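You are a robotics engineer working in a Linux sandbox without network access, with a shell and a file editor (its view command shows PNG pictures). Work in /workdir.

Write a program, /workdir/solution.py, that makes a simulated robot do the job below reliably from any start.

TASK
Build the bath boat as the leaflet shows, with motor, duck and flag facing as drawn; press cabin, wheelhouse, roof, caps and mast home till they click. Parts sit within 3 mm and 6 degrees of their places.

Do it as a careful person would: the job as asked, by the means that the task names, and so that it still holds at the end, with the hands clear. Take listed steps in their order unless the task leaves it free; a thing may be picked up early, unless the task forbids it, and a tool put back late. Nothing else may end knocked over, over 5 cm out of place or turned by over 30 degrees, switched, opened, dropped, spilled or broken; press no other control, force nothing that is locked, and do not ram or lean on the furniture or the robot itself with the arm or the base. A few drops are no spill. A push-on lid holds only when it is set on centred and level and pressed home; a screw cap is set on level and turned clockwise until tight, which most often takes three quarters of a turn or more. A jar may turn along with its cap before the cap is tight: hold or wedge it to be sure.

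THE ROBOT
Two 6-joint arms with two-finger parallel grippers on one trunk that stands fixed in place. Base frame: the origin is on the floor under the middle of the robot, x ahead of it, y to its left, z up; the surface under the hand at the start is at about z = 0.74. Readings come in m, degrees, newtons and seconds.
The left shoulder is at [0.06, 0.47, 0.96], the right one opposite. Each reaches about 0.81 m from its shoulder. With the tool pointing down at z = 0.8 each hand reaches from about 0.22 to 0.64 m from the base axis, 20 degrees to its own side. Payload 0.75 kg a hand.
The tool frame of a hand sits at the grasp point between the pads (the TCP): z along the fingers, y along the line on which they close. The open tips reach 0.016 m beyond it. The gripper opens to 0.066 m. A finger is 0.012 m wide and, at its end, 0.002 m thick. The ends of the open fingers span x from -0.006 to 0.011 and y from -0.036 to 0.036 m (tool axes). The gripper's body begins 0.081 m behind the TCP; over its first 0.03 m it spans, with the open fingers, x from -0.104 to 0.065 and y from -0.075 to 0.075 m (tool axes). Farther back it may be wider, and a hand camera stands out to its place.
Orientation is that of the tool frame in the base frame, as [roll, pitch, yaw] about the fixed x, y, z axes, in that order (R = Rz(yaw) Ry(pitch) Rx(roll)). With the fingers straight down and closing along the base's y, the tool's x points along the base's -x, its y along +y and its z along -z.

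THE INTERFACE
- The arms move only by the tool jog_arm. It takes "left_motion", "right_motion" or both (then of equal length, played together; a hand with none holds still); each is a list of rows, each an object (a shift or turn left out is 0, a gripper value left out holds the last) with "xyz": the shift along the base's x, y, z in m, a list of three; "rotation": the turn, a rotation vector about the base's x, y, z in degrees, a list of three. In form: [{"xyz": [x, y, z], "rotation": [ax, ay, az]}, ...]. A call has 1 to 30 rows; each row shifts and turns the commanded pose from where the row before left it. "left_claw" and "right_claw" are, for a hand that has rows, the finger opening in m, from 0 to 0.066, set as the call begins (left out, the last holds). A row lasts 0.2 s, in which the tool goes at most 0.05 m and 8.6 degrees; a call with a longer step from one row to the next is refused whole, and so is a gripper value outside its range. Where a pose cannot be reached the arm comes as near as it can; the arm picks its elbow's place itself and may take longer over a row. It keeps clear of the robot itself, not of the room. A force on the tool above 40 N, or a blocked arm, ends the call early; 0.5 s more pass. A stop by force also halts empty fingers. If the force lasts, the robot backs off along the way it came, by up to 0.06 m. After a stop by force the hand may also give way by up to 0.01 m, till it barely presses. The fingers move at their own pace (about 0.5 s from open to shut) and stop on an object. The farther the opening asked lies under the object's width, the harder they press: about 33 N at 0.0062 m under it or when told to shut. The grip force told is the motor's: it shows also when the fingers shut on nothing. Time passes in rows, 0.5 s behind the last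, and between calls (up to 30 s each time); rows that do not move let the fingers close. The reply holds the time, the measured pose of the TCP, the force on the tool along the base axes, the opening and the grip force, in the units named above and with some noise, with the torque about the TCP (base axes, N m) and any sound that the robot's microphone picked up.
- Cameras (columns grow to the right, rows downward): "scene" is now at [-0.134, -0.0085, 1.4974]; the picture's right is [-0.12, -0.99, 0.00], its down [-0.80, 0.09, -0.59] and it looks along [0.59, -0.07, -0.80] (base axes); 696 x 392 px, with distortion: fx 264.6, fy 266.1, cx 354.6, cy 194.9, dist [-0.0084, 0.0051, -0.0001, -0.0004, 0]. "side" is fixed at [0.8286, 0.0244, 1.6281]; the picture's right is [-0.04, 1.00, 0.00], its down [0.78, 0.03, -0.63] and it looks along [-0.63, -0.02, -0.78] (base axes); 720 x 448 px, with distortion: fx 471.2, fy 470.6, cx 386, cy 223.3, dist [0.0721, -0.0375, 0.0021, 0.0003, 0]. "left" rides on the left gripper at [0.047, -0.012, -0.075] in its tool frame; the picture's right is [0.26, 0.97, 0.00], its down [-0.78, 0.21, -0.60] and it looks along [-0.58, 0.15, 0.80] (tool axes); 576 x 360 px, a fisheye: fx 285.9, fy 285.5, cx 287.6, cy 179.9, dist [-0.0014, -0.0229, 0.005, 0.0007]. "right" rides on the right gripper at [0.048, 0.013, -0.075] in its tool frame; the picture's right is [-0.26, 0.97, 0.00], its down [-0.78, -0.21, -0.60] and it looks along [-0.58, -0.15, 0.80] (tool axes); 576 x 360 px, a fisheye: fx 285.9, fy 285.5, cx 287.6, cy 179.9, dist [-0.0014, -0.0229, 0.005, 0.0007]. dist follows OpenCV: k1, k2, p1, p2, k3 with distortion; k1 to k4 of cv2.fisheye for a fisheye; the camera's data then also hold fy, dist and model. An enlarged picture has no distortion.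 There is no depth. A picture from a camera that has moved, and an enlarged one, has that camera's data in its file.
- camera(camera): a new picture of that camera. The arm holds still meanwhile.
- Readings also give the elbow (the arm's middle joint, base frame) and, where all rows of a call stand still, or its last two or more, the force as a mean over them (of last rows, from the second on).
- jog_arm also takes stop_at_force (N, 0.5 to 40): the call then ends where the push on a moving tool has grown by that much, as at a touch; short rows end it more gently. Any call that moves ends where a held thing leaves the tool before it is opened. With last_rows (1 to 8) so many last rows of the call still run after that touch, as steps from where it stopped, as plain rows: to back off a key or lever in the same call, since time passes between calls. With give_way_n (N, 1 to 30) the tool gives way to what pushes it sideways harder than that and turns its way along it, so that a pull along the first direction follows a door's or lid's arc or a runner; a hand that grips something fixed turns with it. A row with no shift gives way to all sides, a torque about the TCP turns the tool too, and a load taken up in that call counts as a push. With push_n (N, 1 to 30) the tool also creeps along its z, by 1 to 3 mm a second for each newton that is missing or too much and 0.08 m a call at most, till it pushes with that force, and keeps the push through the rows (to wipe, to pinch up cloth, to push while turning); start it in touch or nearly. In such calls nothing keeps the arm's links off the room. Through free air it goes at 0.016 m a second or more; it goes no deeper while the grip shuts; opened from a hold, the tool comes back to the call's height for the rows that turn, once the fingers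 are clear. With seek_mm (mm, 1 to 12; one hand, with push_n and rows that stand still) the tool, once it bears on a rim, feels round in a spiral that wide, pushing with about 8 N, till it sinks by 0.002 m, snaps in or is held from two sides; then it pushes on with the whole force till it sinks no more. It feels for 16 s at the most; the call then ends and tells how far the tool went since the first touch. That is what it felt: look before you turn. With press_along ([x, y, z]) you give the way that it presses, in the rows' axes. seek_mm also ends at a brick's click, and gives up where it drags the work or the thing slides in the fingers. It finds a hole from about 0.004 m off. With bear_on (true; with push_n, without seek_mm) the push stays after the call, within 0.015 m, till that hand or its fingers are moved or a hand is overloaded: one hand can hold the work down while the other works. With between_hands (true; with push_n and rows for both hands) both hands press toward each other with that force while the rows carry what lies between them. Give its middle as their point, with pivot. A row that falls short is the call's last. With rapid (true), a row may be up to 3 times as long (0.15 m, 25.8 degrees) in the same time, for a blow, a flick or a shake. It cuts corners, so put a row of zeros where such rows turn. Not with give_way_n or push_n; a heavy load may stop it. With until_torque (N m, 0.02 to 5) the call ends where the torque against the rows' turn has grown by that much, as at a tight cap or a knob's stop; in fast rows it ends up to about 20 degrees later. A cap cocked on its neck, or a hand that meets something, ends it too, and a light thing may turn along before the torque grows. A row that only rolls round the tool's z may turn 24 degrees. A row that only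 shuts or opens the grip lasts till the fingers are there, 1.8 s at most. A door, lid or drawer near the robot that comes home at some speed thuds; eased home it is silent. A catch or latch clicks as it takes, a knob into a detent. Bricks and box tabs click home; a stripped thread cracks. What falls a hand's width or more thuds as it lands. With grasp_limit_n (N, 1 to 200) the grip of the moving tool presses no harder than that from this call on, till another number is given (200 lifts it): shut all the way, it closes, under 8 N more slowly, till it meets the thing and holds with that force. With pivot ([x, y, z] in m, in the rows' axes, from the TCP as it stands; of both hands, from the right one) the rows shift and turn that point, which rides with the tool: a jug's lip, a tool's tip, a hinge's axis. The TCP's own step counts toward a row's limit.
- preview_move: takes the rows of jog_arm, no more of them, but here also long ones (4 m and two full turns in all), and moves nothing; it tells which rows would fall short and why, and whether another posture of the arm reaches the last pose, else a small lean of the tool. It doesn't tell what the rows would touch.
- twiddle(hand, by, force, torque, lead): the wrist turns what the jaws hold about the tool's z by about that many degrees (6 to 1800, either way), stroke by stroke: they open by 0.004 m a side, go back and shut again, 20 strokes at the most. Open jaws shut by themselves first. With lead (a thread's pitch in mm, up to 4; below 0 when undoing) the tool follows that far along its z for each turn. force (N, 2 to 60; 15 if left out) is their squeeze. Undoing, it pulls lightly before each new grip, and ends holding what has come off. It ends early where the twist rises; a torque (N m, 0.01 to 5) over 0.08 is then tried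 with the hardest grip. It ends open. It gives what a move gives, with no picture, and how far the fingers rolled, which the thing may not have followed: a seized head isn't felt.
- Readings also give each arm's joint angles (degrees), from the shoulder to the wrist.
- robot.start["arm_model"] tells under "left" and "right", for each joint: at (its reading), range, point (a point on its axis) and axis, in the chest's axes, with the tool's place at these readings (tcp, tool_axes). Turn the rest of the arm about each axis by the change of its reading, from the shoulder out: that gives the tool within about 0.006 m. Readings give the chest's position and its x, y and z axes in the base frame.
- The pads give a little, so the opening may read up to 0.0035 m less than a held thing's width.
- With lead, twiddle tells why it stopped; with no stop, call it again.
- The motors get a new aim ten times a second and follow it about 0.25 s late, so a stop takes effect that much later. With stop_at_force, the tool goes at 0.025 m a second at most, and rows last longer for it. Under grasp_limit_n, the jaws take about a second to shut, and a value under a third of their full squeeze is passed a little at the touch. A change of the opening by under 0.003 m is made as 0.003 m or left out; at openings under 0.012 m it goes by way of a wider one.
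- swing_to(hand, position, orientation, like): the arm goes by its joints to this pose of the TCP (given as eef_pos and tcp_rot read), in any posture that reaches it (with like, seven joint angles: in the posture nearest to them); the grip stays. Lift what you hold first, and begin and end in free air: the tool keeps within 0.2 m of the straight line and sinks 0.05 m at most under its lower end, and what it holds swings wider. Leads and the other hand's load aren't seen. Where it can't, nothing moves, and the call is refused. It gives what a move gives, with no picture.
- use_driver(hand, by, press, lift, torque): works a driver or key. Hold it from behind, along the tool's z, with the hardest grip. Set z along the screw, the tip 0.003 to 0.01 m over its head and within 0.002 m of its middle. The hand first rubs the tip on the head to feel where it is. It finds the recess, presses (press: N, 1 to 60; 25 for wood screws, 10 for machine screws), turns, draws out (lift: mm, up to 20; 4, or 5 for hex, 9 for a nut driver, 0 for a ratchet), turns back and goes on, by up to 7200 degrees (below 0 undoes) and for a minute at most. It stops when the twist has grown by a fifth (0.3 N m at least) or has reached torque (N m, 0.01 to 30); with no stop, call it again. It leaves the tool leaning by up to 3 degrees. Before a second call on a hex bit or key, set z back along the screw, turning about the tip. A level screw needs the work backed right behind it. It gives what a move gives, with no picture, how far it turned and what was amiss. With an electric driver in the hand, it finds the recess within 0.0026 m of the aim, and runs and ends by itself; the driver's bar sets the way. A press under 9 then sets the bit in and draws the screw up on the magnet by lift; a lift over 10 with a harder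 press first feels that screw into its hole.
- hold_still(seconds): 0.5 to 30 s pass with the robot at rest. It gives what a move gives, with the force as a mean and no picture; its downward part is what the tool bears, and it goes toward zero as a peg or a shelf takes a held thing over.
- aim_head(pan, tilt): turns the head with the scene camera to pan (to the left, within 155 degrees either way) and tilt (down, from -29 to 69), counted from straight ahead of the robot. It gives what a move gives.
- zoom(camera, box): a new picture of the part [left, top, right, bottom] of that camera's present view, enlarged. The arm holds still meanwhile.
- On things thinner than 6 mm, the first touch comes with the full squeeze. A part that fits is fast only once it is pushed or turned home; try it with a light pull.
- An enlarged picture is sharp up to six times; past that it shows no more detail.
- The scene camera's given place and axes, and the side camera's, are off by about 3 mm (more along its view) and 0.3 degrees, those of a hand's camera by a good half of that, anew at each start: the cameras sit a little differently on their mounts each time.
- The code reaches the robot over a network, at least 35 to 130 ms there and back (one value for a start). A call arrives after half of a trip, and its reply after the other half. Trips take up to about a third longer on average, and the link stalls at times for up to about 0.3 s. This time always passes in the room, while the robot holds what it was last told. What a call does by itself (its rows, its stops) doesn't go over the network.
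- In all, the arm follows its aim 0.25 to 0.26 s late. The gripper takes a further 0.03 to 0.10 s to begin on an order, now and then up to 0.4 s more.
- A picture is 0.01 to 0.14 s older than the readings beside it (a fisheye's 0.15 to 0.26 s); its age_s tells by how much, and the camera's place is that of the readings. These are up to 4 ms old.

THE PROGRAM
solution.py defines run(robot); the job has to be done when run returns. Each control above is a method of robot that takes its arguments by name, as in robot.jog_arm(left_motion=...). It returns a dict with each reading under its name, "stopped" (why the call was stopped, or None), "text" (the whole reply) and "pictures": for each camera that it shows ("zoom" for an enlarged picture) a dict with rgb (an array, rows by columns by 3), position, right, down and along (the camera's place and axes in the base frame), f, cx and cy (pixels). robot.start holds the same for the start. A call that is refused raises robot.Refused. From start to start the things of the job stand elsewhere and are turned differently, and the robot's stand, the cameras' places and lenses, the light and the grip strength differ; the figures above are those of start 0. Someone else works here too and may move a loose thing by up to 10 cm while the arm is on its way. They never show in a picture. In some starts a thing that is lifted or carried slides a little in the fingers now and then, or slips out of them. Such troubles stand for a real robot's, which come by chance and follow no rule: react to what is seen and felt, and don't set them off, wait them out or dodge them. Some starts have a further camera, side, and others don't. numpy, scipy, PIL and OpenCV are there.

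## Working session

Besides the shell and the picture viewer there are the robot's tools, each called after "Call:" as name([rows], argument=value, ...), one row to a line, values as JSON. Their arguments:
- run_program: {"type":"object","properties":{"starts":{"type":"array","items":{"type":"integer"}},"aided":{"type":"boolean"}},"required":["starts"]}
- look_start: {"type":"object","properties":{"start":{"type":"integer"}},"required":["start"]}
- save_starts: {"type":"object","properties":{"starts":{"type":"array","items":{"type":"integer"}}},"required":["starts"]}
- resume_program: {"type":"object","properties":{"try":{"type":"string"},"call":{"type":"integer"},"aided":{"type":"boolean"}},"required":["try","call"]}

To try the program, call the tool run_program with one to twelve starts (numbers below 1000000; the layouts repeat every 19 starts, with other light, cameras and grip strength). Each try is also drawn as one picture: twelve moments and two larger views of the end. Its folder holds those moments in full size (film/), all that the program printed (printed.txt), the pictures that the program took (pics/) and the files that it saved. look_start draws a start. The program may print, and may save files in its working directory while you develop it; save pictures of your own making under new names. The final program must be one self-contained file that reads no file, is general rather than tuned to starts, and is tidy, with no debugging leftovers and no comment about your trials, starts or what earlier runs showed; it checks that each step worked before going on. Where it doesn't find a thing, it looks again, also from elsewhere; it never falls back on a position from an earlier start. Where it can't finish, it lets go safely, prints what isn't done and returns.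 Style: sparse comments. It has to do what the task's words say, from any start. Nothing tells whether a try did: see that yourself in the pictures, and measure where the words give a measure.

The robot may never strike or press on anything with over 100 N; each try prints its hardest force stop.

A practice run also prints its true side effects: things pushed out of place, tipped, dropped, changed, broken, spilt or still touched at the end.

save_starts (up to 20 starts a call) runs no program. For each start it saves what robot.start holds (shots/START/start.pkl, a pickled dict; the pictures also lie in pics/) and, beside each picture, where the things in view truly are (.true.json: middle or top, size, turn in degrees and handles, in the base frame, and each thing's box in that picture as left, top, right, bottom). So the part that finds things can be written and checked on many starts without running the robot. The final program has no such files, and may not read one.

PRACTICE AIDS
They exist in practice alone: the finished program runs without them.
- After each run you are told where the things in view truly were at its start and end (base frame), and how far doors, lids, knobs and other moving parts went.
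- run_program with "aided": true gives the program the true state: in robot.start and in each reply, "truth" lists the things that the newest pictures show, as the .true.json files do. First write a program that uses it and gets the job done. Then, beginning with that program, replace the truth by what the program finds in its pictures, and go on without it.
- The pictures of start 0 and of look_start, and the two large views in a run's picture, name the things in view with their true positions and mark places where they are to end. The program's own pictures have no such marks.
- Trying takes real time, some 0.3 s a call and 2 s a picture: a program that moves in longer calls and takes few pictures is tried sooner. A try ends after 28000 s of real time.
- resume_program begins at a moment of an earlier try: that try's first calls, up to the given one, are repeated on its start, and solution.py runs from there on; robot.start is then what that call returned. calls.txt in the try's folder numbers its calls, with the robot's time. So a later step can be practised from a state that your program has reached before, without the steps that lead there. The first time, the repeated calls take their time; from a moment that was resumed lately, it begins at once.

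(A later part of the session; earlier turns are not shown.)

```bash
cd /workdir && R=runs/034_start73; ls $R | grep over; python3 mont.py t.png 3 0.62 $R/look033.jpg $R/look034.jpg $R/look035.jpg $R/look036.jpg $R/look038.jpg $R/look039.jpg; grep -nE "cabin" $R/log.txt | head -30 | cut -c1-170; cat src/f_find.py
```

```text
over0021.jpg
over0240.jpg
over0281.jpg
8:[21]   search cabin True [0.357, 0.129, 0.776] tilt 90
49:[33]     fit cabin        ok  e0.48 p0.6 n300 m0 [0.2, 0.0, -0.1] [0.1, -0.2, 0.0]
60:[37]     fit cabin        ok  e0.39 p0.1 n300 m1 [0.2, 0.6, 0.4] [0.1, -0.1, 0.0]
166:[77]     fit cabin        ok  e0.37 p0.0 n300 m1 [-0.6, -0.5, 0.3] [0.0, 0.1, 0.1]
167:[77]     turn_to cabin [-0.2, -1.0, 0.4] [-177.9, -26.4, -0.0]
168:[77]     fit cabin        BAD e0.23 p0.0 n300 m15 [-5.3, 0.7, 2.6] [-3.2, 3.8, -0.9]
177:[80]     fit cabin        BAD e0.21 p-0.0 n300 m0 [-0.4, -0.0, 0.1] [-0.0, -0.0, -2.5]
194:[87]     fit cabin        BAD e0.15 p-0.5 n300 m1 [-0.7, -0.2, -0.0] [0.0, 0.1, -4.7]
195:[87]     fit cabin        ok  e0.44 p-0.2 n300 m3 [0.6, 6.5, -2.1] [0.5, 0.4, 0.5]
196:[87]     find_again cabin True
197:[87]     turn_to cabin [0.1, 0.8, -0.3] [-177.9, -27.1, 0.4]
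198:[87]     fit cabin        ok  e0.47 p-0.2 n300 m0 [0.0, 0.1, -0.1] [0.0, 0.1, 0.0]
509:[205] STEP 3 cabin call 205
510:[205] SITS cabin False [50.0, 174.7, -33.1] [-73.3, 62.5, -62.4]
511:[205] PLAN cabin left final False cost 5.0 lean 40->50 w38 goal [0.28, 0.11, 0.748]  t 0
512:[205] PICK cabin
516:[208]   LOOK 33 l ['cabin']
519:[209]     fit cabin        ok  e0.39 p-0.1 n300 m0 [-0.4, -0.1, -0.2] [-0.1, -0.1, 0.1]
520:[209]     = cabin at [0.3598, 0.1377, 0.7761] yaw -81.9 tilt 90.3 sd [0.4, 0.3, 0.3] [0.2, 0.2, 0.3]
526:[212]   LOOK 34 l ['cabin']
529:[213]     fit cabin        ok  e0.35 p-0.2 n300 m2 [0.1, -0.1, 0.4] [-0.1, 0.2, -0.1]
530:[213]     = cabin at [0.3599, 0.1379, 0.7761] yaw -82.0 tilt 90.3 sd [0.3, 0.2, 0.2] [0.1, 0.2, 0.2]
545:[221] TROUBLE the fingers missed the cabin
548:[240] SITS cabin False [48.5, 175.3, -33.3] [-73.4, 63.1, -62.6]
549:[240] PLAN cabin left final False cost 5.4 lean 30->60 w38 goal [0.28, 0.11, 0.748]  t 0
550:[240] PICK cabin
554:[243]   LOOK 35 l ['cabin']
558:[244]     fit cabin        ok  e0.54 p0.7 n300 m0 [0.0, 0.0, 0.0] [-0.0, -0.0, 0.0]
559:[244]     turn_to cabin [-0.0, 0.0, 0.0] [-177.9, -26.9, -1.3]
560:[244]     fit cabin        ok  e0.59 p0.8 n300 m0 [0.0, -0.0, 0.0] [-0.0, -0.0, 0.0]


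# ---------------------------------------------------------------- finding things

TABLE = 0.74
BOARD_TOP = TABLE + 0.008
FLAT = [kind.shape for kind in (*BOARDS, TRAY)]


def doubts(shift, rise, tilt, turn):
    return np.diag(np.square([shift * MM, shift * MM, rise * MM, tilt * DEG, tilt * DEG, turn * DEG]))


def region(x0, x1, y0, y1):
    return lambda P: (P[..., 0] > x0) & (P[..., 0] < x1) & (P[..., 1] > y0) & (P[..., 1] < y1)


def ground(P, bodies, grown=0.0):
    """The height of the table, or of a board on it, under these points."""
    z = np.full(P.shape[:-1], TABLE)
    for shape, T in bodies:
        if shape in FLAT:
            z[np.all(np.abs(apply(inv(T), P)[..., :2]) < shape.high[:2] + grown, -1)] = BOARD_TOP
    return z


def grounded(view, shape, T, others):
    """The pose slid along its line of sight until it touches what is under it."""
    sight = middle(shape, T) - view.T[:3, 3]
    for _ in range(2):
        P = apply(T, shape.convex)
        T = shifted(T, sight * (ground(P, others, -0.003) - P[:, 2]).max() / min(sight[2], -0.2 * norm(sight)))
    return T


def likely_places(view, kind, others, allowed, count):
    """Spots on the table where there is much of the kind's paint and edges that nothing known explains."""
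    pixel = view.project(view.on_plane(view.size / 2, TABLE))[1] / view.f
    size = np.cbrt(np.prod(kind.shape.high - kind.shape.low) * max(1.0, kind.shape.radius / 0.05))
    small = view.reduced(np.clip(size / pixel / 14, 1, 8))
    grid = np.dstack(np.meshgrid(*(np.arange(n) for n in small.size)))
    places = small.on_plane(grid, TABLE + 0.015)
    covered, lined = np.zeros((2, *grid.shape[:2]), np.uint8)
    for shape, T in others:
        uv = small.project(apply(T, shape.points))[0].clip(-5000, 5000).round().astype(np.int32)
        cv2.polylines(lined, list(uv[shape.quads]), True, 1, 6)
        for quad in uv[shape.quads] if shape not in FLAT[:2] else ():
            cv2.fillConvexPoly(covered, quad, 1)
    free = allowed(places) & (cv2.dilate(covered, np.ones((3, 3))) == 0)
    width = size / pixel * small.f / view.f
    paint = np.maximum(colour_odds()[kind.paint][small.bins()], 0) * free
    interest = cv2.GaussianBlur(paint, (0, 0), width * 0.35)
    if kind.shape.radius < 0.1:
        interest *= cv2.GaussianBlur(np.abs(small.grain()) ** 4 * (free & (lined == 0)), (0, 0), width * 0.35)
    peaks = np.flatnonzero((interest == cv2.dilate(interest, np.ones((int(width * 0.7) | 1,) * 2))) & (interest > 0.01))
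    return places.reshape(-1, 3)[peaks[np.argsort(-interest.ravel()[peaks])[:count]]]


def lying_poses(kind, place, others):
    shape = kind.shape
    round_it = level(circle(0.025, n=16), 0)
    slope = ground(place + round_it, others) @ np.cross(round_it, EZ)
    leans = [rot(unit(slope) * a * DEG) for a in (0, 15, 30)[:3 if norm(slope) > 1e-6 and shape.radius < 0.03 else 1]]
    for down in kind.rests:
        upright = abs(down[2]) > 0.99
        yaws = np.arange(0, 359 / (kind.folds if upright else 1), 6 if shape.radius > 0.1 else 15)
        for yaw, lean in itertools.product(yaws if kind.grips else range(-12, 13, 3), leans if upright else leans[:1]):
            R = lean @ rz(yaw * DEG) @ align(down, -EZ)
            height = -((shape.convex - shape.middle) @ R[2]).min()
            yield pose([*place[:2], TABLE + 0.004 + height] - R @ shape.middle, R)


def best_of(view, fit, rivals, doubt, margin=0.0):
    """The fit, or that of a rival pose if the picture clearly prefers it."""
    fits = [fit] + [Fit(view, [(fit.start[0][0], T)], doubt, fit.others, 6) for T in rivals]
    return max(fits, key=lambda f: f.edges + 0.6 * f.paint + margin * (f is fit))


def fit_near(view, kind, place, others):
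    """The best fit of a kind, lying in any way, round a place."""
    shape = kind.shape
    radius = shape.radius * view.f / view.project(place)[1]
    hiding = [(s, T) for s, T in others if s is STAND or s in FINGERS.values()
              or (s not in FLAT and norm(middle(s, T) - place) < s.radius + 1.5 * shape.radius + 0.02)]
    if shape in FLAT:
        hiding.append((BACKDROP, np.eye(4)))
    small = view.reduced(radius / (45 if shape.radius > 0.1 else 32 if shape.radius > 0.04 else 20))
    guesses = sorted((best_shift(small, [(shape, T)], hiding, 19) for T in lying_poses(kind, place, others)), key=lambda g: -g[0])
    doubt = doubts(20, 6, 0.6, 15) if shape.radius > 0.1 else doubts(20, 2, 15, 15)

    def fitted(T, reach, count):
        return Fit(view, [(shape, grounded(view, shape, T, others))], doubt, hiding, reach, count=count)

    fit = max((fitted(bodies[0][1], 3 * view.f / small.f + 3, 200) for _, bodies in guesses[:6]), key=lambda f: f.score)
    if fit.edges > 0.25:
        fit = fitted(fit.T, 8, 300)
        fit = best_of(view, fit, [fit.T @ turn for turn in kind.twins], doubt)
    return fit


def fit_in_hand(view, body, tool, others):
    """The best fit of a part that has slid or swung between the pads."""
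    shape, T = body
    small = view.reduced(shape.radius * view.f / view.project(middle(*body))[1] / 30)
    pinch = apply(tool, [PINCH, 0, 0.011]) / MM
    poses = [shifted(about(pinch, rot(tool[:3, 1] * a * DEG)) @ T, tool[:3, 2] * d * MM)
             for a in range(-40, 41, 8) for d in (-6, 0, 6)]
    guesses = sorted((best_shift(small, [(shape, P)], others, 12) for P in poses), key=lambda g: -g[0])
    return max((Fit(view, bodies, doubts(3, 3, 6, 6), others, 15) for _, bodies in guesses[:6]), key=lambda f: f.score)


def apart(shape, T, others):
    centre, thinnest = middle(shape, T), (shape.high - shape.low).min()
    return all(norm(middle(s, S) - centre) > 0.012
               and np.linalg.norm(apply(S, surface(s, 6)) - centre, axis=1).min() > min(0.35 * thinnest, 0.008)
               for s, S in others if s.radius < 0.14 and s not in FINGERS.values())


def mistakes(shape, T, wrong):
    return sum(norm(middle(shape, T) - spot) < 0.012 for spot in wrong)


def find(view, kind, others, allowed, count=10, wrong=()):
    """Fits of a kind among the allowed places, best first. wrong: spots where it was taken to be before."""
    def rank(fit):
        return fit.score - 0.3 * mistakes(kind.shape, fit.T, wrong)

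    fits = []
    for place in likely_places(view, kind, others, allowed, count):
        fit = fit_near(view, kind, place, others)
        if apart(kind.shape, fit.T, others):
            fits.append(fit)
            if fit.edges > 0.5 and rank(fit) > 0.7:
                break
    return sorted(fits, key=rank, reverse=True)


def beak_evidence(view, T, others):
    """For each turn of the duck about its axis: how well a beak there suits the picture."""
    small = view.reduced(view.f / view.project(middle(DUCK.shape, T))[1] / 2400)
    odds, evidence = colour_odds()[[ORANGE, YELLOW]][:, small.bins()], []
    for turn in DUCK_TURNS:
        drawing = Drawing(small, [(DUCK.shape, T @ turn)] + others, 1, 150)
        outline = drawing.outline(500)
        _, uv, _, across = outline.locate(small)
        x, y = uv.round().astype(int).T
        edges = (small.grain()[y, x] * (across[:, 0] - 1j * across[:, 1]) ** 2).real - 0.3
        spots, paints = drawing.inside(3000)
        orange, yellow = odds[:, spots[:, 1], spots[:, 0]]
        evidence.append(edges @ (outline.colours == ORANGE).any(1) / max(len(uv), 100)
                        + (orange - np.maximum(yellow, 0)) @ (paints == ORANGE) / max(len(spots), 1000))
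    return np.array(evidence)
```

View /workdir/t.png

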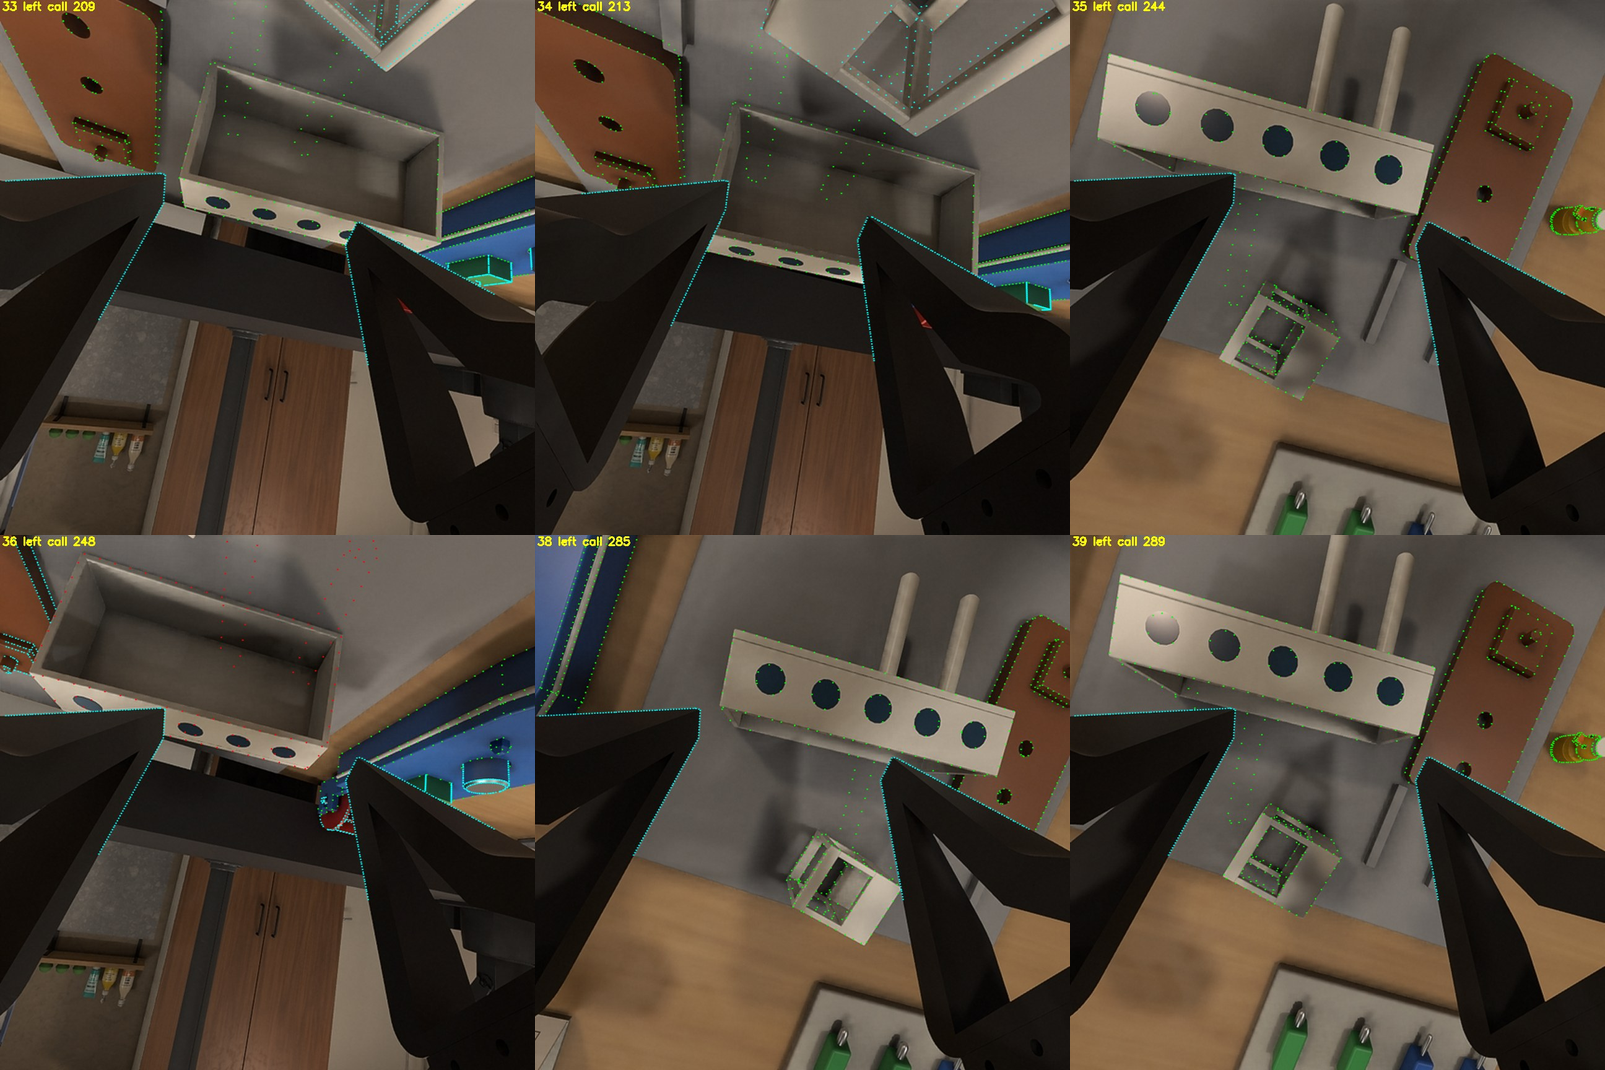

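```bash
cd /workdir && cat twins.py; cat lk.py | head -40; cat src/e_fit.py
```

```text
import glob,sys,re,pickle,numpy as np
for run in sorted(sum((glob.glob(f'runs/{r}_start*') for r in sys.argv[1:]),[])):
    L=open(run+'/log.txt').read().split('\n');n=0
    for i,l in enumerate(L):
        m=re.search(r'LOOK (\d+)',l)
        if m:n=int(m[1])
        m=re.search(r'turn_to (.*?) \[.*?\] \[(.*?)\]',l)
        if m and run[-2:]!='53':
            d=pickle.load(open(f'{run}/look{n:03d}.pkl','rb'))
            held=d['held'] is not None and d['things'][d['held']][0]==m[1]
            if not held and '-a' not in sys.argv: continue
            res=next((x for x in L[i:i+25] if f'= {m[1]} at' in x),'')
            print(run[-11:],n,m[1],'held'*held,[round(float(x)) for x in m[2].split(',')],re.sub(r'.*(ok|BAD) +(e\S+ p\S+).*',r'\1 \2',L[i-1]),'->',re.sub(r'.*(ok|BAD) +(e\S+ p\S+).*',r'\1 \2',L[i+1]),re.sub(r'.* (yaw \S+ tilt \S+).* true \[.*\]',r'\1 true',res))
from dev import *
NK={k.name:k for k in KINDS.values()}
def look(run,n):
    d=pickle.load(open(glob.glob(f'/workdir/runs/{run}')[0]+f'/look{n:03d}.pkl','rb'))
    rgb=cv2.imdecode(d['jpg'],1)
    d['view']=View(dict(rgb=rgb,f=d['f'],cx=d['centre'][0]+.5,cy=d['centre'][1]+.5),d['T'])
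    d['fingers']=[(FINGERS[s],d['tool']@pose(s*d['width']/2*EY)) for s in(1,-1)]
    d['bodies']=[(NK[n].shape,T) for n,T,k,b in d['things']]
    return d

def edge_candidates(view, uv, across, reach, colours=None, keep=4):
    """The likeliest edges along each point's normal: their offsets in pixels and their weights."""
    steps = np.arange(-reach - 3, reach + 4, dtype=float)
    line = uv[:, None] + across[:, None] * steps[:, None]
    side = across[:, None, ::-1] * [1.3, -1.3]
    a, b = view.sample(view.smooth, line + side), view.sample(view.smooth, line - side)
    profile = (a + b + view.sample(view.smooth, line)) / 3
    rise = np.linalg.norm(profile[:, 2:] - profile[:, :-2], axis=2) / 2
    drift = np.linalg.norm((a - b)[:, 1:-1], axis=2) / 2.6
    before, here, after = rise[:, 1:-3], rise[:, 2:-2], rise[:, 3:-1]
    floor = 2.2 * view.noise() + 0.5
    weight = here ** 2 / (here ** 2 + floor ** 2) * (here / (here + 6)) ** 0.5
    weight *= (here ** 2 / (here ** 2 + drift[:, 2:-2] ** 2 + 1e-6)) ** 4
    weight *= (here >= before) & (here > after) & view.holds(line[:, 3:-3], 1)
    if colours is not None:
        weight *= colour_agreement(view, line, colours)
    offset = steps[3:-3] + 0.5 * (before - after) / np.minimum(before - 2 * here + after, -1e-6)
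    best = np.argsort(-weight, 1)[:, :keep]
    weight = np.take_along_axis(weight, best, 1)
    return np.where(weight > 0, np.take_along_axis(offset, best, 1), 0), weight


def sensitivity(view, P, uv, z, across, pivot):
    """Pixels along each normal per shift and turn of the bodies about the pivot."""
    n = np.c_[across, -(across * (uv - view.centre)).sum(1) / view.f] * (view.f / z)[:, None]
    n = n @ view.T[:3, :3].T
    return np.c_[n, np.cross(P - pivot, n)]


def best_shift(view, bodies, others, reach):
    """The shift in the picture, within reach pixels, at which edges and paints suit these bodies best.

    Returns its score and the bodies turned about the camera to lie there."""
    drawing = Drawing(view, bodies + others, len(bodies), 70)
    outline = drawing.outline(90)
    if len(outline.P) < 15:
        return -9.0, bodies
    _, uv, _, across = outline.locate(view)
    spots, paints = drawing.inside(70)
    steps = np.arange(-reach, reach + 1)

    def around(image, uv):
        x, y = (np.clip(np.round(uv[:, k, None]).astype(int) + steps, 0, view.size[k] - 1) for k in (0, 1))
        return image.take(y[:, :, None] * view.size[0] + x[:, None, :])

    doubled = (across[:, 0] - 1j * across[:, 1]) ** 2
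    score = np.einsum("nyx,n->yx", around(view.grain(), uv), doubled.astype(np.complex64)).real / len(uv)
    score += PAINT_WEIGHT * colour_odds().take(around(view.bins(), spots) + paints[:, None, None] * BINS ** 3).mean(0)
    y, x = np.unravel_index(score.argmax(), score.shape)
    M = about(view.T[:3, 3] / MM, align(view.ray(uv.mean(0)), view.ray(uv.mean(0) + steps[[x, y]])))
    return float(score.max()), [(s, M @ T) for s, T in bodies]


class Fit:
    """Moves a group of bodies, as one, until their outline lies on the picture's edges.

    doubt is how far off they may be: a covariance of three shifts and three turns about the first one's middle."""

    def __init__(self, view, bodies, doubt, others=(), reach=8, guess=None, count=300):
        self.start, self.others = bodies, list(others)
        self.pivot = middle(*bodies[0])
        self.prior = np.linalg.inv(doubt)
        self.change, self.information = np.zeros(6), np.zeros((6, 6))
        self.edges, self.paint, self.length = 0.0, -4.0, 0
        if guess is not None:
            shape, T = bodies[0]
            self.change = np.r_[middle(shape, guess) - self.pivot, gap(T, guess)[3:]]
        rounds = [(view.reduced(k), 5, count // 2) for k in (8, 4, 4, 2) if reach > 3.5 * k]
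        rounds += [(view, r, count) for r in (6, 3)[reach < 5:]]
        if all(self.step(*r) for r in rounds):
            spots, paints = self.drawing.inside(1500)
            self.paint = float(colour_odds()[paints, colour_bin(view.smooth[spots[:, 1], spots[:, 0]])].mean())

    @property
    def score(self):
        return self.edges + PAINT_WEIGHT * self.paint

    @property
    def bodies(self):
        M = pose(self.pivot + self.change[:3], rot(self.change[3:])) @ pose(-self.pivot)
        return [(s, M @ T) for s, T in self.start]

    @property
    def T(self):
        return self.bodies[0][1]

    def step(self, view, reach, count):
        self.drawing = Drawing(view, self.bodies + self.others, len(self.start), 130 if reach > 4 else 260)
        self.outline = o = self.drawing.outline(count)
        self.length = len(o.P)
        if self.length < 12:
            self.edges = 0.0
            return False
        P, uv, z, across = o.locate(view)
        offset, weight = edge_candidates(view, uv, across, reach, o.colours)
        J = sensitivity(view, P, uv, z, across, self.pivot + self.change[:3])
        trust = np.where(o.alone.all(1), 1.0, 0.5) * min(1.0, 60 / len(P))
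        x = np.zeros(6)
        for blur in np.geomspace(reach * 0.55, max(0.6, reach * 0.13), 9):
            near = weight * np.exp(-0.5 * ((offset - (J @ x)[:, None]) / blur) ** 2)
            total = near.sum(1) + 1e-9
            target = (near * offset).sum(1) / total
            w = trust * total / (total + 0.12) / blur ** 2
            self.information = J.T @ (J * w[:, None])
            x = np.linalg.solve(self.information + self.prior, J.T @ (w * target) - self.prior @ self.change)
        self.change = np.r_[self.change[:3] + x[:3], rotvec(rot(x[3:]) @ rot(self.change[3:]))]
        self.J, self.weights, self.residual = J, w, target - J @ x
        matched = (weight * np.exp(-0.5 * ((offset - (J @ x)[:, None]) / 0.9) ** 2)).max(1)
        plain = np.where(o.colours[:, 0] == o.colours[:, 1], 0.5, 1.0) * trust
        self.edges = float(matched @ plain / plain.sum())
        return True
```

```bash
cd /workdir && for s in 71 78; do echo == $s; grep -nE "STEP|TROUBLE|PLAN|LOSE|PICK|PUT|SITS|SETDOWN|shake|turn_to duck|= duck|= deck" runs/034_start$s/log.txt | awk '/STEP 5/{p=1} p' | cut -c1-170 | head -90; done
```

```text
== 71
856:[337] STEP 5 duck call 337
857:[337] SITS duck False [-126.1, 154.1, -64.2] [-0.6, 0.7, 103.8]
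858:[337] PLAN duck left final True cost 1.4 lean 0->0 w17 goal [0.358, -0.022, 0.811]  t 0
859:[337] SITS duck False [-126.1, 154.1, -64.2] [-0.6, 0.7, 103.8]
860:[337] PICK duck
869:[341]     = duck at [0.2774, 0.1596, 0.7616] yaw 88.7 tilt 0.1 sd [0.3, 0.3, 0.4] [0.4, 0.4, 0.9]
879:[345]     = duck at [0.2774, 0.1598, 0.7616] yaw 88.7 tilt 0.1 sd [0.2, 0.2, 0.4] [0.3, 0.3, 0.7]
895:[353] PUT duck
904:[357]     = duck at [0.3613, -0.0268, 0.8617] yaw -14.8 tilt 0.7 sd [0.4, 0.2, 0.6] [0.6, 0.6, 0.7]
905:[357]     = deck at [0.3257, -0.0131, 0.8078] yaw -14.9 tilt 0.0 sd [0.3, 0.2, 0.4] [0.2, 0.1, 0.2]
916:[360]     = deck at [0.3257, -0.0132, 0.8079] yaw -15.0 tilt 0.1 sd [0.2, 0.2, 0.3] [0.2, 0.1, 0.2]
917:[360]     = duck at [0.3611, -0.0243, 0.8458] yaw -14.9 tilt 0.3 sd [0.3, 0.2, 0.5] [0.6, 0.5, 0.7]
928:[363]     = deck at [0.3257, -0.0132, 0.8079] yaw -15.0 tilt 0.1 sd [0.2, 0.2, 0.3] [0.2, 0.1, 0.2]
929:[363]     = duck at [0.3597, -0.0238, 0.8386] yaw -14.6 tilt 0.2 sd [0.3, 0.2, 0.5] [0.6, 0.5, 0.7]
947:[371]   shake 0.0015 [-2.0, 3.0, -2.0] h 8.0 ([1.8, 2.1, 8.0], [1.3, 1.1, 0.1]) 
965:[378]     = deck at [0.3259, -0.0122, 0.8079] yaw -13.7 tilt 0.1 sd [0.3, 0.3, 0.3] [0.2, 0.1, 0.3]
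966:[378]     = duck at [0.3599, -0.0203, 0.8246] yaw -13.7 tilt 0.6 sd [0.3, 0.2, 0.6] [0.6, 0.6, 1.0]
968:[378] PUT done, snapped False
969:[378] SITS duck True [-0.2, 0.2, 0.2] [-0.0, 0.5, -0.1]
970:[378] STEP 6 wheelhouse call 378
971:[378] SITS wheelhouse False [-63.5, 103.5, -60.7] [34.0, 85.6, -33.8]
972:[378] PLAN wheelhouse left final False cost 9.3 lean 0->0 w34 goal [0.269, 0.15, 0.765]  t 0
973:[378] PICK wheelhouse
1005:[394] SETDOWN wheelhouse
1036:[408] SITS wheelhouse False [-107.2, 150.7, -60.8] [-10.5, 89.3, 10.7]
1037:[408] PLAN wheelhouse left final True cost 6.8 lean 60->30 w34 goal [0.359, -0.02, 0.805]  t 0
1038:[408] SITS wheelhouse False [-107.2, 150.7, -60.8] [-10.5, 89.3, 10.7]
1039:[408] PICK wheelhouse
1069:[423] PUT wheelhouse
1078:[427]     = deck at [0.3258, -0.0122, 0.8079] yaw -13.7 tilt 0.1 sd [0.3, 0.2, 0.4] [0.2, 0.1, 0.2]
1090:[430]     = deck at [0.3258, -0.0121, 0.8079] yaw -13.7 tilt 0.1 sd [0.2, 0.2, 0.3] [0.1, 0.1, 0.2]
1102:[433]     = deck at [0.3258, -0.0121, 0.8079] yaw -13.7 tilt 0.1 sd [0.2, 0.2, 0.3] [0.1, 0.1, 0.2]
1127:[441]     = deck at [0.3262, -0.0121, 0.808] yaw -14.0 tilt 0.0 sd [0.2, 0.2, 0.3] [0.1, 0.1, 0.2]
1147:[449]     = deck at [0.3261, -0.0121, 0.808] yaw -14.3 tilt 0.0 sd [0.3, 0.2, 0.3] [0.1, 0.1, 0.2]
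1149:[449] PUT done, snapped True
1150:[449] STEP 7 roof call 449
1151:[449] SITS roof False [-19.9, -315.0, -93.2] [0.2, 0.0, 37.8]
1152:[449] PLAN roof right final True cost 2.5 lean 0->0 w40 goal [0.359, -0.02, 0.841]  t 0
1153:[449] SITS roof False [-19.9, -315.0, -93.2] [0.2, 0.0, 37.8]
1154:[449] PICK roof
1193:[466] PUT roof
1203:[469]     = deck at [0.3257, -0.0126, 0.808] yaw -14.4 tilt 0.0 sd [0.3, 0.3, 0.4] [0.1, 0.1, 0.2]
1217:[472]     = deck at [0.3257, -0.0126, 0.808] yaw -14.4 tilt 0.0 sd [0.2, 0.2, 0.4] [0.1, 0.1, 0.2]
1231:[475]     = deck at [0.3257, -0.0126, 0.808] yaw -14.4 tilt 0.0 sd [0.2, 0.2, 0.3] [0.1, 0.1, 0.2]
1260:[485]     = deck at [0.3258, -0.0127, 0.808] yaw -14.4 tilt 0.0 sd [0.2, 0.3, 0.3] [0.1, 0.1, 0.2]
1286:[493]     = deck at [0.3262, -0.012, 0.808] yaw -13.2 tilt 0.0 sd [0.2, 0.2, 0.3] [0.1, 0.1, 0.2]
1309:[502]     = deck at [0.3263, -0.0123, 0.808] yaw -13.1 tilt 0.0 sd [0.2, 0.3, 0.3] [0.1, 0.1, 0.2]
1311:[502] PUT done, snapped True
1312:[502] STEP 8 funnel call 502
1313:[502] SITS funnel False [128.9, -233.4, -57.1] [-0.1, 0.2, 0.0]
1314:[502] PLAN funnel right final True cost 0.3 lean 0->0 w22 goal [0.287, -0.003, 0.805]  t 0
1315:[502] SITS funnel False [128.9, -233.4, -57.1] [-0.1, 0.2, 0.0]
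1316:[502] PICK funnel
1347:[516] PUT funnel
1412:[537] PUT done, snapped False
1413:[537] SITS funnel True [-0.4, -0.0, -0.2] [-0.1, 0.1, 0.0]
1414:[537] STEP 9 funnel call 537
1415:[537] SITS funnel False [254.9, -434.4, -57.4] [-0.1, 0.2, 0.0]
1416:[537] PLAN funnel right final True cost 0.3 lean 0->0 w22 goal [0.316, -0.011, 0.805]  t 0
1417:[537] SITS funnel False [254.9, -434.4, -57.4] [-0.1, 0.2, 0.0]
1418:[537] PICK funnel
1452:[555] PUT funnel
1522:[579] PUT done, snapped False
1523:[579] SITS funnel True [0.1, -0.0, -0.3] [-0.7, -1.4, 0.0]
1524:[579] STEP 10 cap call 579
1525:[579] SITS cap False [179.4, -217.5, -92.9] [-0.3, 0.7, 0.0]
1526:[579] PLAN cap right final True cost 0.8 lean 1->0 w24 goal [0.287, -0.003, 0.841]  t 0
1527:[579] SITS cap False [179.4, -217.5, -92.9] [-0.3, 0.7, 0.0]
1528:[579] PICK cap
1562:[596] PUT cap
1645:[621] PUT done, snapped True
1646:[621] STEP 11 cap call 621
1647:[621] SITS cap False [128.4, -271.7, -92.6] [0.1, -0.0, 0.0]
1648:[621] PLAN cap right final True cost 0.8 lean 0->0 w24 goal [0.315, -0.012, 0.841]  t 0
1649:[621] SITS cap False [128.4, -271.7, -92.6] [0.1, -0.0, 0.0]
1650:[621] PICK cap
1679:[636] PUT cap
1761:[660] PUT done, snapped True
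1762:[660] STEP 12 life ring call 660
1763:[660] SITS life ring False [22.2, -481.9, -24.0] [26.1, 6.1, 0.0]
1764:[660] PLAN life ring right final True cost 1.9 lean 27->0 w36 goal [0.421, -0.038, 0.77]  t 0
1765:[660] SITS life ring False [22.2, -481.9, -24.0] [26.1, 6.1, 0.0]
1766:[660] PICK life ring
1793:[674] PUT life ring
1860:[699] PUT done, snapped False
1861:[699] SITS life ring True [-0.4, -0.2, 0.5] [-0.0, -0.3, 0.0]
1862:[699] STEP 13 mast call 699
1863:[699] SITS mast False [121.1, -295.1, -63.7] [-32.6, -111.2, -111.8]
1864:[699] PLAN mast right final False cost 5.3 lean 41->50 w17 goal [0.42, -0.039, 0.77]  t 0
1865:[699] PICK mast
== 78
1333:[529] STEP 5 duck call 529
1334:[529] SITS duck False [-191.2, -178.1, -60.7] [-0.4, -0.3, -103.6]
1335:[529] PLAN duck left final True cost 0.8 lean 0->0 w17 goal [0.327, -0.011, 0.811]  t 0
1336:[529] SITS duck False [-191.2, -178.1, -60.7] [-0.4, -0.3, -103.6]
1337:[529] PICK duck
1344:[533]     = duck at [0.4161, 0.233, 0.7616] yaw 102.7 tilt 0.1 sd [0.3, 0.3, 0.5] [0.4, 0.4, 1.0]
1353:[537]     = duck at [0.4163, 0.233, 0.7616] yaw 102.5 tilt 0.2 sd [0.2, 0.2, 0.4] [0.3, 0.3, 0.7]
1369:[545] PUT duck
1377:[549]     = deck at [0.3579, 0.0041, 0.8076] yaw -153.2 tilt 0.5 sd [0.3, 0.3, 0.5] [0.3, 0.3, 0.2]
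1378:[549]     = duck at [0.3295, -0.0166, 0.8615] yaw -150.1 tilt 1.0 sd [0.3, 0.3, 0.6] [0.6, 0.6, 0.7]
1389:[552]     = deck at [0.358, 0.004, 0.8077] yaw -153.2 tilt 0.5 sd [0.2, 0.2, 0.3] [0.3, 0.2, 0.2]
1390:[552]     = duck at [0.3279, -0.0132, 0.8437] yaw -153.1 tilt 0.9 sd [0.3, 0.3, 0.5] [0.6, 0.5, 0.7]
1401:[555]     = deck at [0.358, 0.0039, 0.8077] yaw -153.2 tilt 0.6 sd [0.2, 0.2, 0.3] [0.2, 0.2, 0.2]
1402:[555]     = duck at [0.3262, -0.0129, 0.8362] yaw -153.0 tilt 1.1 sd [0.3, 0.3, 0.5] [0.6, 0.5, 0.7]
1431:[566]     = deck at [0.3576, 0.0046, 0.8077] yaw -155.2 tilt 0.8 sd [0.3, 0.3, 0.3] [0.2, 0.2, 0.3]
1432:[566]     = duck at [0.3253, -0.0098, 0.8244] yaw -156.7 tilt 0.2 sd [0.3, 0.3, 0.5] [0.6, 0.6, 1.0]
1434:[566] PUT done, snapped False
1435:[566] SITS duck True [0.1, -0.3, 0.2] [-0.5, -0.1, -1.5]
1436:[566] STEP 6 wheelhouse call 566
1437:[566] SITS wheelhouse False [-74.9, -120.6, -59.3] [-5.4, 89.7, 4.0]
1438:[566] PLAN wheelhouse right final False cost 8.6 lean 40->50 w34 goal [0.43, -0.22, 0.74]  t 0
1439:[566] PICK wheelhouse
1470:[583] SETDOWN wheelhouse
1502:[597] SITS wheelhouse False [-6.0, 234.6, -67.6] [-0.7, -0.2, 34.6]
1503:[597] PLAN wheelhouse right final True cost 1.8 lean 0->1 w34 goal [0.327, -0.01, 0.805]  t 0
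1504:[597] SITS wheelhouse False [-6.0, 234.6, -67.6] [-0.7, -0.2, 34.6]
1505:[597] PICK wheelhouse
1532:[611] PUT wheelhouse
1541:[615]     = deck at [0.358, 0.0049, 0.8078] yaw -155.1 tilt 0.7 sd [0.3, 0.3, 0.4] [0.2, 0.2, 0.2]
1553:[618]     = deck at [0.3579, 0.0048, 0.8078] yaw -155.1 tilt 0.7 sd [0.2, 0.2, 0.3] [0.2, 0.1, 0.2]
1565:[621]     = deck at [0.3579, 0.0049, 0.8078] yaw -155.1 tilt 0.7 sd [0.2, 0.2, 0.3] [0.1, 0.1, 0.2]
1588:[628]     = deck at [0.3575, 0.0049, 0.8078] yaw -155.3 tilt 0.7 sd [0.3, 0.3, 0.3] [0.1, 0.1, 0.3]
1610:[638]     = deck at [0.3582, 0.0055, 0.8078] yaw -155.5 tilt 0.7 sd [0.3, 0.3, 0.3] [0.1, 0.1, 0.3]
1612:[638] PUT done, snapped True
1613:[638] STEP 7 roof call 638
1614:[638] SITS roof False [-271.1, 130.8, -92.4] [0.2, 0.1, -6.8]
1615:[638] PLAN roof right final True cost 2.1 lean 10->10 w40 goal [0.327, -0.009, 0.84]  t 0
1616:[638] SITS roof False [-271.1, 130.8, -92.4] [0.2, 0.1, -6.8]
1617:[638] PICK roof
1650:[654] PUT roof
1658:[657]     = deck at [0.3579, 0.0058, 0.8077] yaw -155.5 tilt 0.6 sd [0.3, 0.2, 0.5] [0.1, 0.1, 0.2]
1670:[660]     = deck at [0.3579, 0.0057, 0.8077] yaw -155.6 tilt 0.6 sd [0.2, 0.2, 0.4] [0.1, 0.1, 0.2]
1682:[663]     = deck at [0.3578, 0.0057, 0.8077] yaw -155.6 tilt 0.6 sd [0.2, 0.2, 0.3] [0.1, 0.1, 0.1]
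1707:[671]     = deck at [0.3576, 0.0053, 0.8077] yaw -155.2 tilt 0.5 sd [0.3, 0.3, 0.3] [0.1, 0.1, 0.2]
1728:[680]     = deck at [0.3572, 0.0032, 0.8078] yaw -155.0 tilt 0.5 sd [0.3, 0.3, 0.3] [0.1, 0.1, 0.2]
1730:[680] PUT done, snapped True
1731:[680] STEP 8 funnel call 680
1732:[680] SITS funnel False [116.8, 357.7, -58.1] [-0.1, -0.4, 0.0]
1733:[680] PLAN funnel right final True cost 0.8 lean 10->10 w22 goal [0.394, 0.021, 0.805]  t 0
1734:[680] SITS funnel False [116.8, 357.7, -58.1] [-0.1, -0.4, 0.0]
1735:[680] PICK funnel
1766:[695] PUT funnel
1841:[720] PUT done, snapped False
1842:[720] SITS funnel True [-0.1, 0.2, 0.0] [-0.4, -0.6, 0.0]
1843:[720] STEP 9 funnel call 720
1844:[720] SITS funnel False [117.6, 493.5, -59.3] [-0.3, -0.4, 0.0]
1845:[720] PLAN funnel right final True cost 0.8 lean 0->0 w22 goal [0.365, 0.007, 0.805]  t 0
1846:[720] SITS funnel False [117.6, 493.5, -59.3] [-0.3, -0.4, 0.0]
1847:[720] PICK funnel
1883:[738] PUT funnel
1953:[762] PUT done, snapped False
1954:[762] SITS funnel True [0.3, 0.2, -0.1] [0.4, -0.7, 0.0]
1955:[762] STEP 10 cap call 762
1956:[762] SITS cap False [170.3, 390.7, -94.8] [-0.0, -0.0, 0.0]
1957:[762] PLAN cap right final True cost 1.5 lean 10->10 w24 goal [0.393, 0.02, 0.841]  t 0
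1958:[762] SITS cap False [170.3, 390.7, -94.8] [-0.0, -0.0, 0.0]
1959:[762] PICK cap
1993:[778] PUT cap
2078:[806] PUT done, snapped True
2079:[806] STEP 11 cap call 806
2080:[806] SITS cap False [217.5, 406.8, -94.8] [0.2, -0.0, 0.0]
2081:[806] PLAN cap right final True cost 1.1 lean 0->0 w24 goal [0.364, 0.005, 0.841]  t 0
2082:[806] SITS cap False [217.5, 406.8, -94.8] [0.2, -0.0, 0.0]
2083:[806] PICK cap
2118:[823] PUT cap
2205:[852] PUT done, snapped True
2206:[852] STEP 12 life ring call 852
2207:[852] SITS life ring False [97.0, 318.6, -22.3] [0.0, 0.2, 0.0]
2208:[852] PLAN life ring right final True cost 1.3 lean 0->0 w36 goal [0.266, -0.043, 0.77]  t 0
2209:[852] SITS life ring False [97.0, 318.6, -22.3] [0.0, 0.2, 0.0]
2210:[852] PICK life ring
2238:[867] PUT life ring
2303:[890] PUT done, snapped False
2304:[890] SITS life ring True [-0.1, -0.4, 0.1] [0.2, 0.3, 0.0]
2305:[890] STEP 13 mast call 890
2306:[890] SITS mast False [78.4, 461.6, -64.5] [79.6, 89.0, 118.5]
2307:[890] PLAN mast right final False cost 5.6 lean 40->50 w17 goal [0.269, -0.045, 0.77]  t 0
2308:[890] PICK mast
2338:[906] PUT mast
2401:[928] PUT done, snapped False
```

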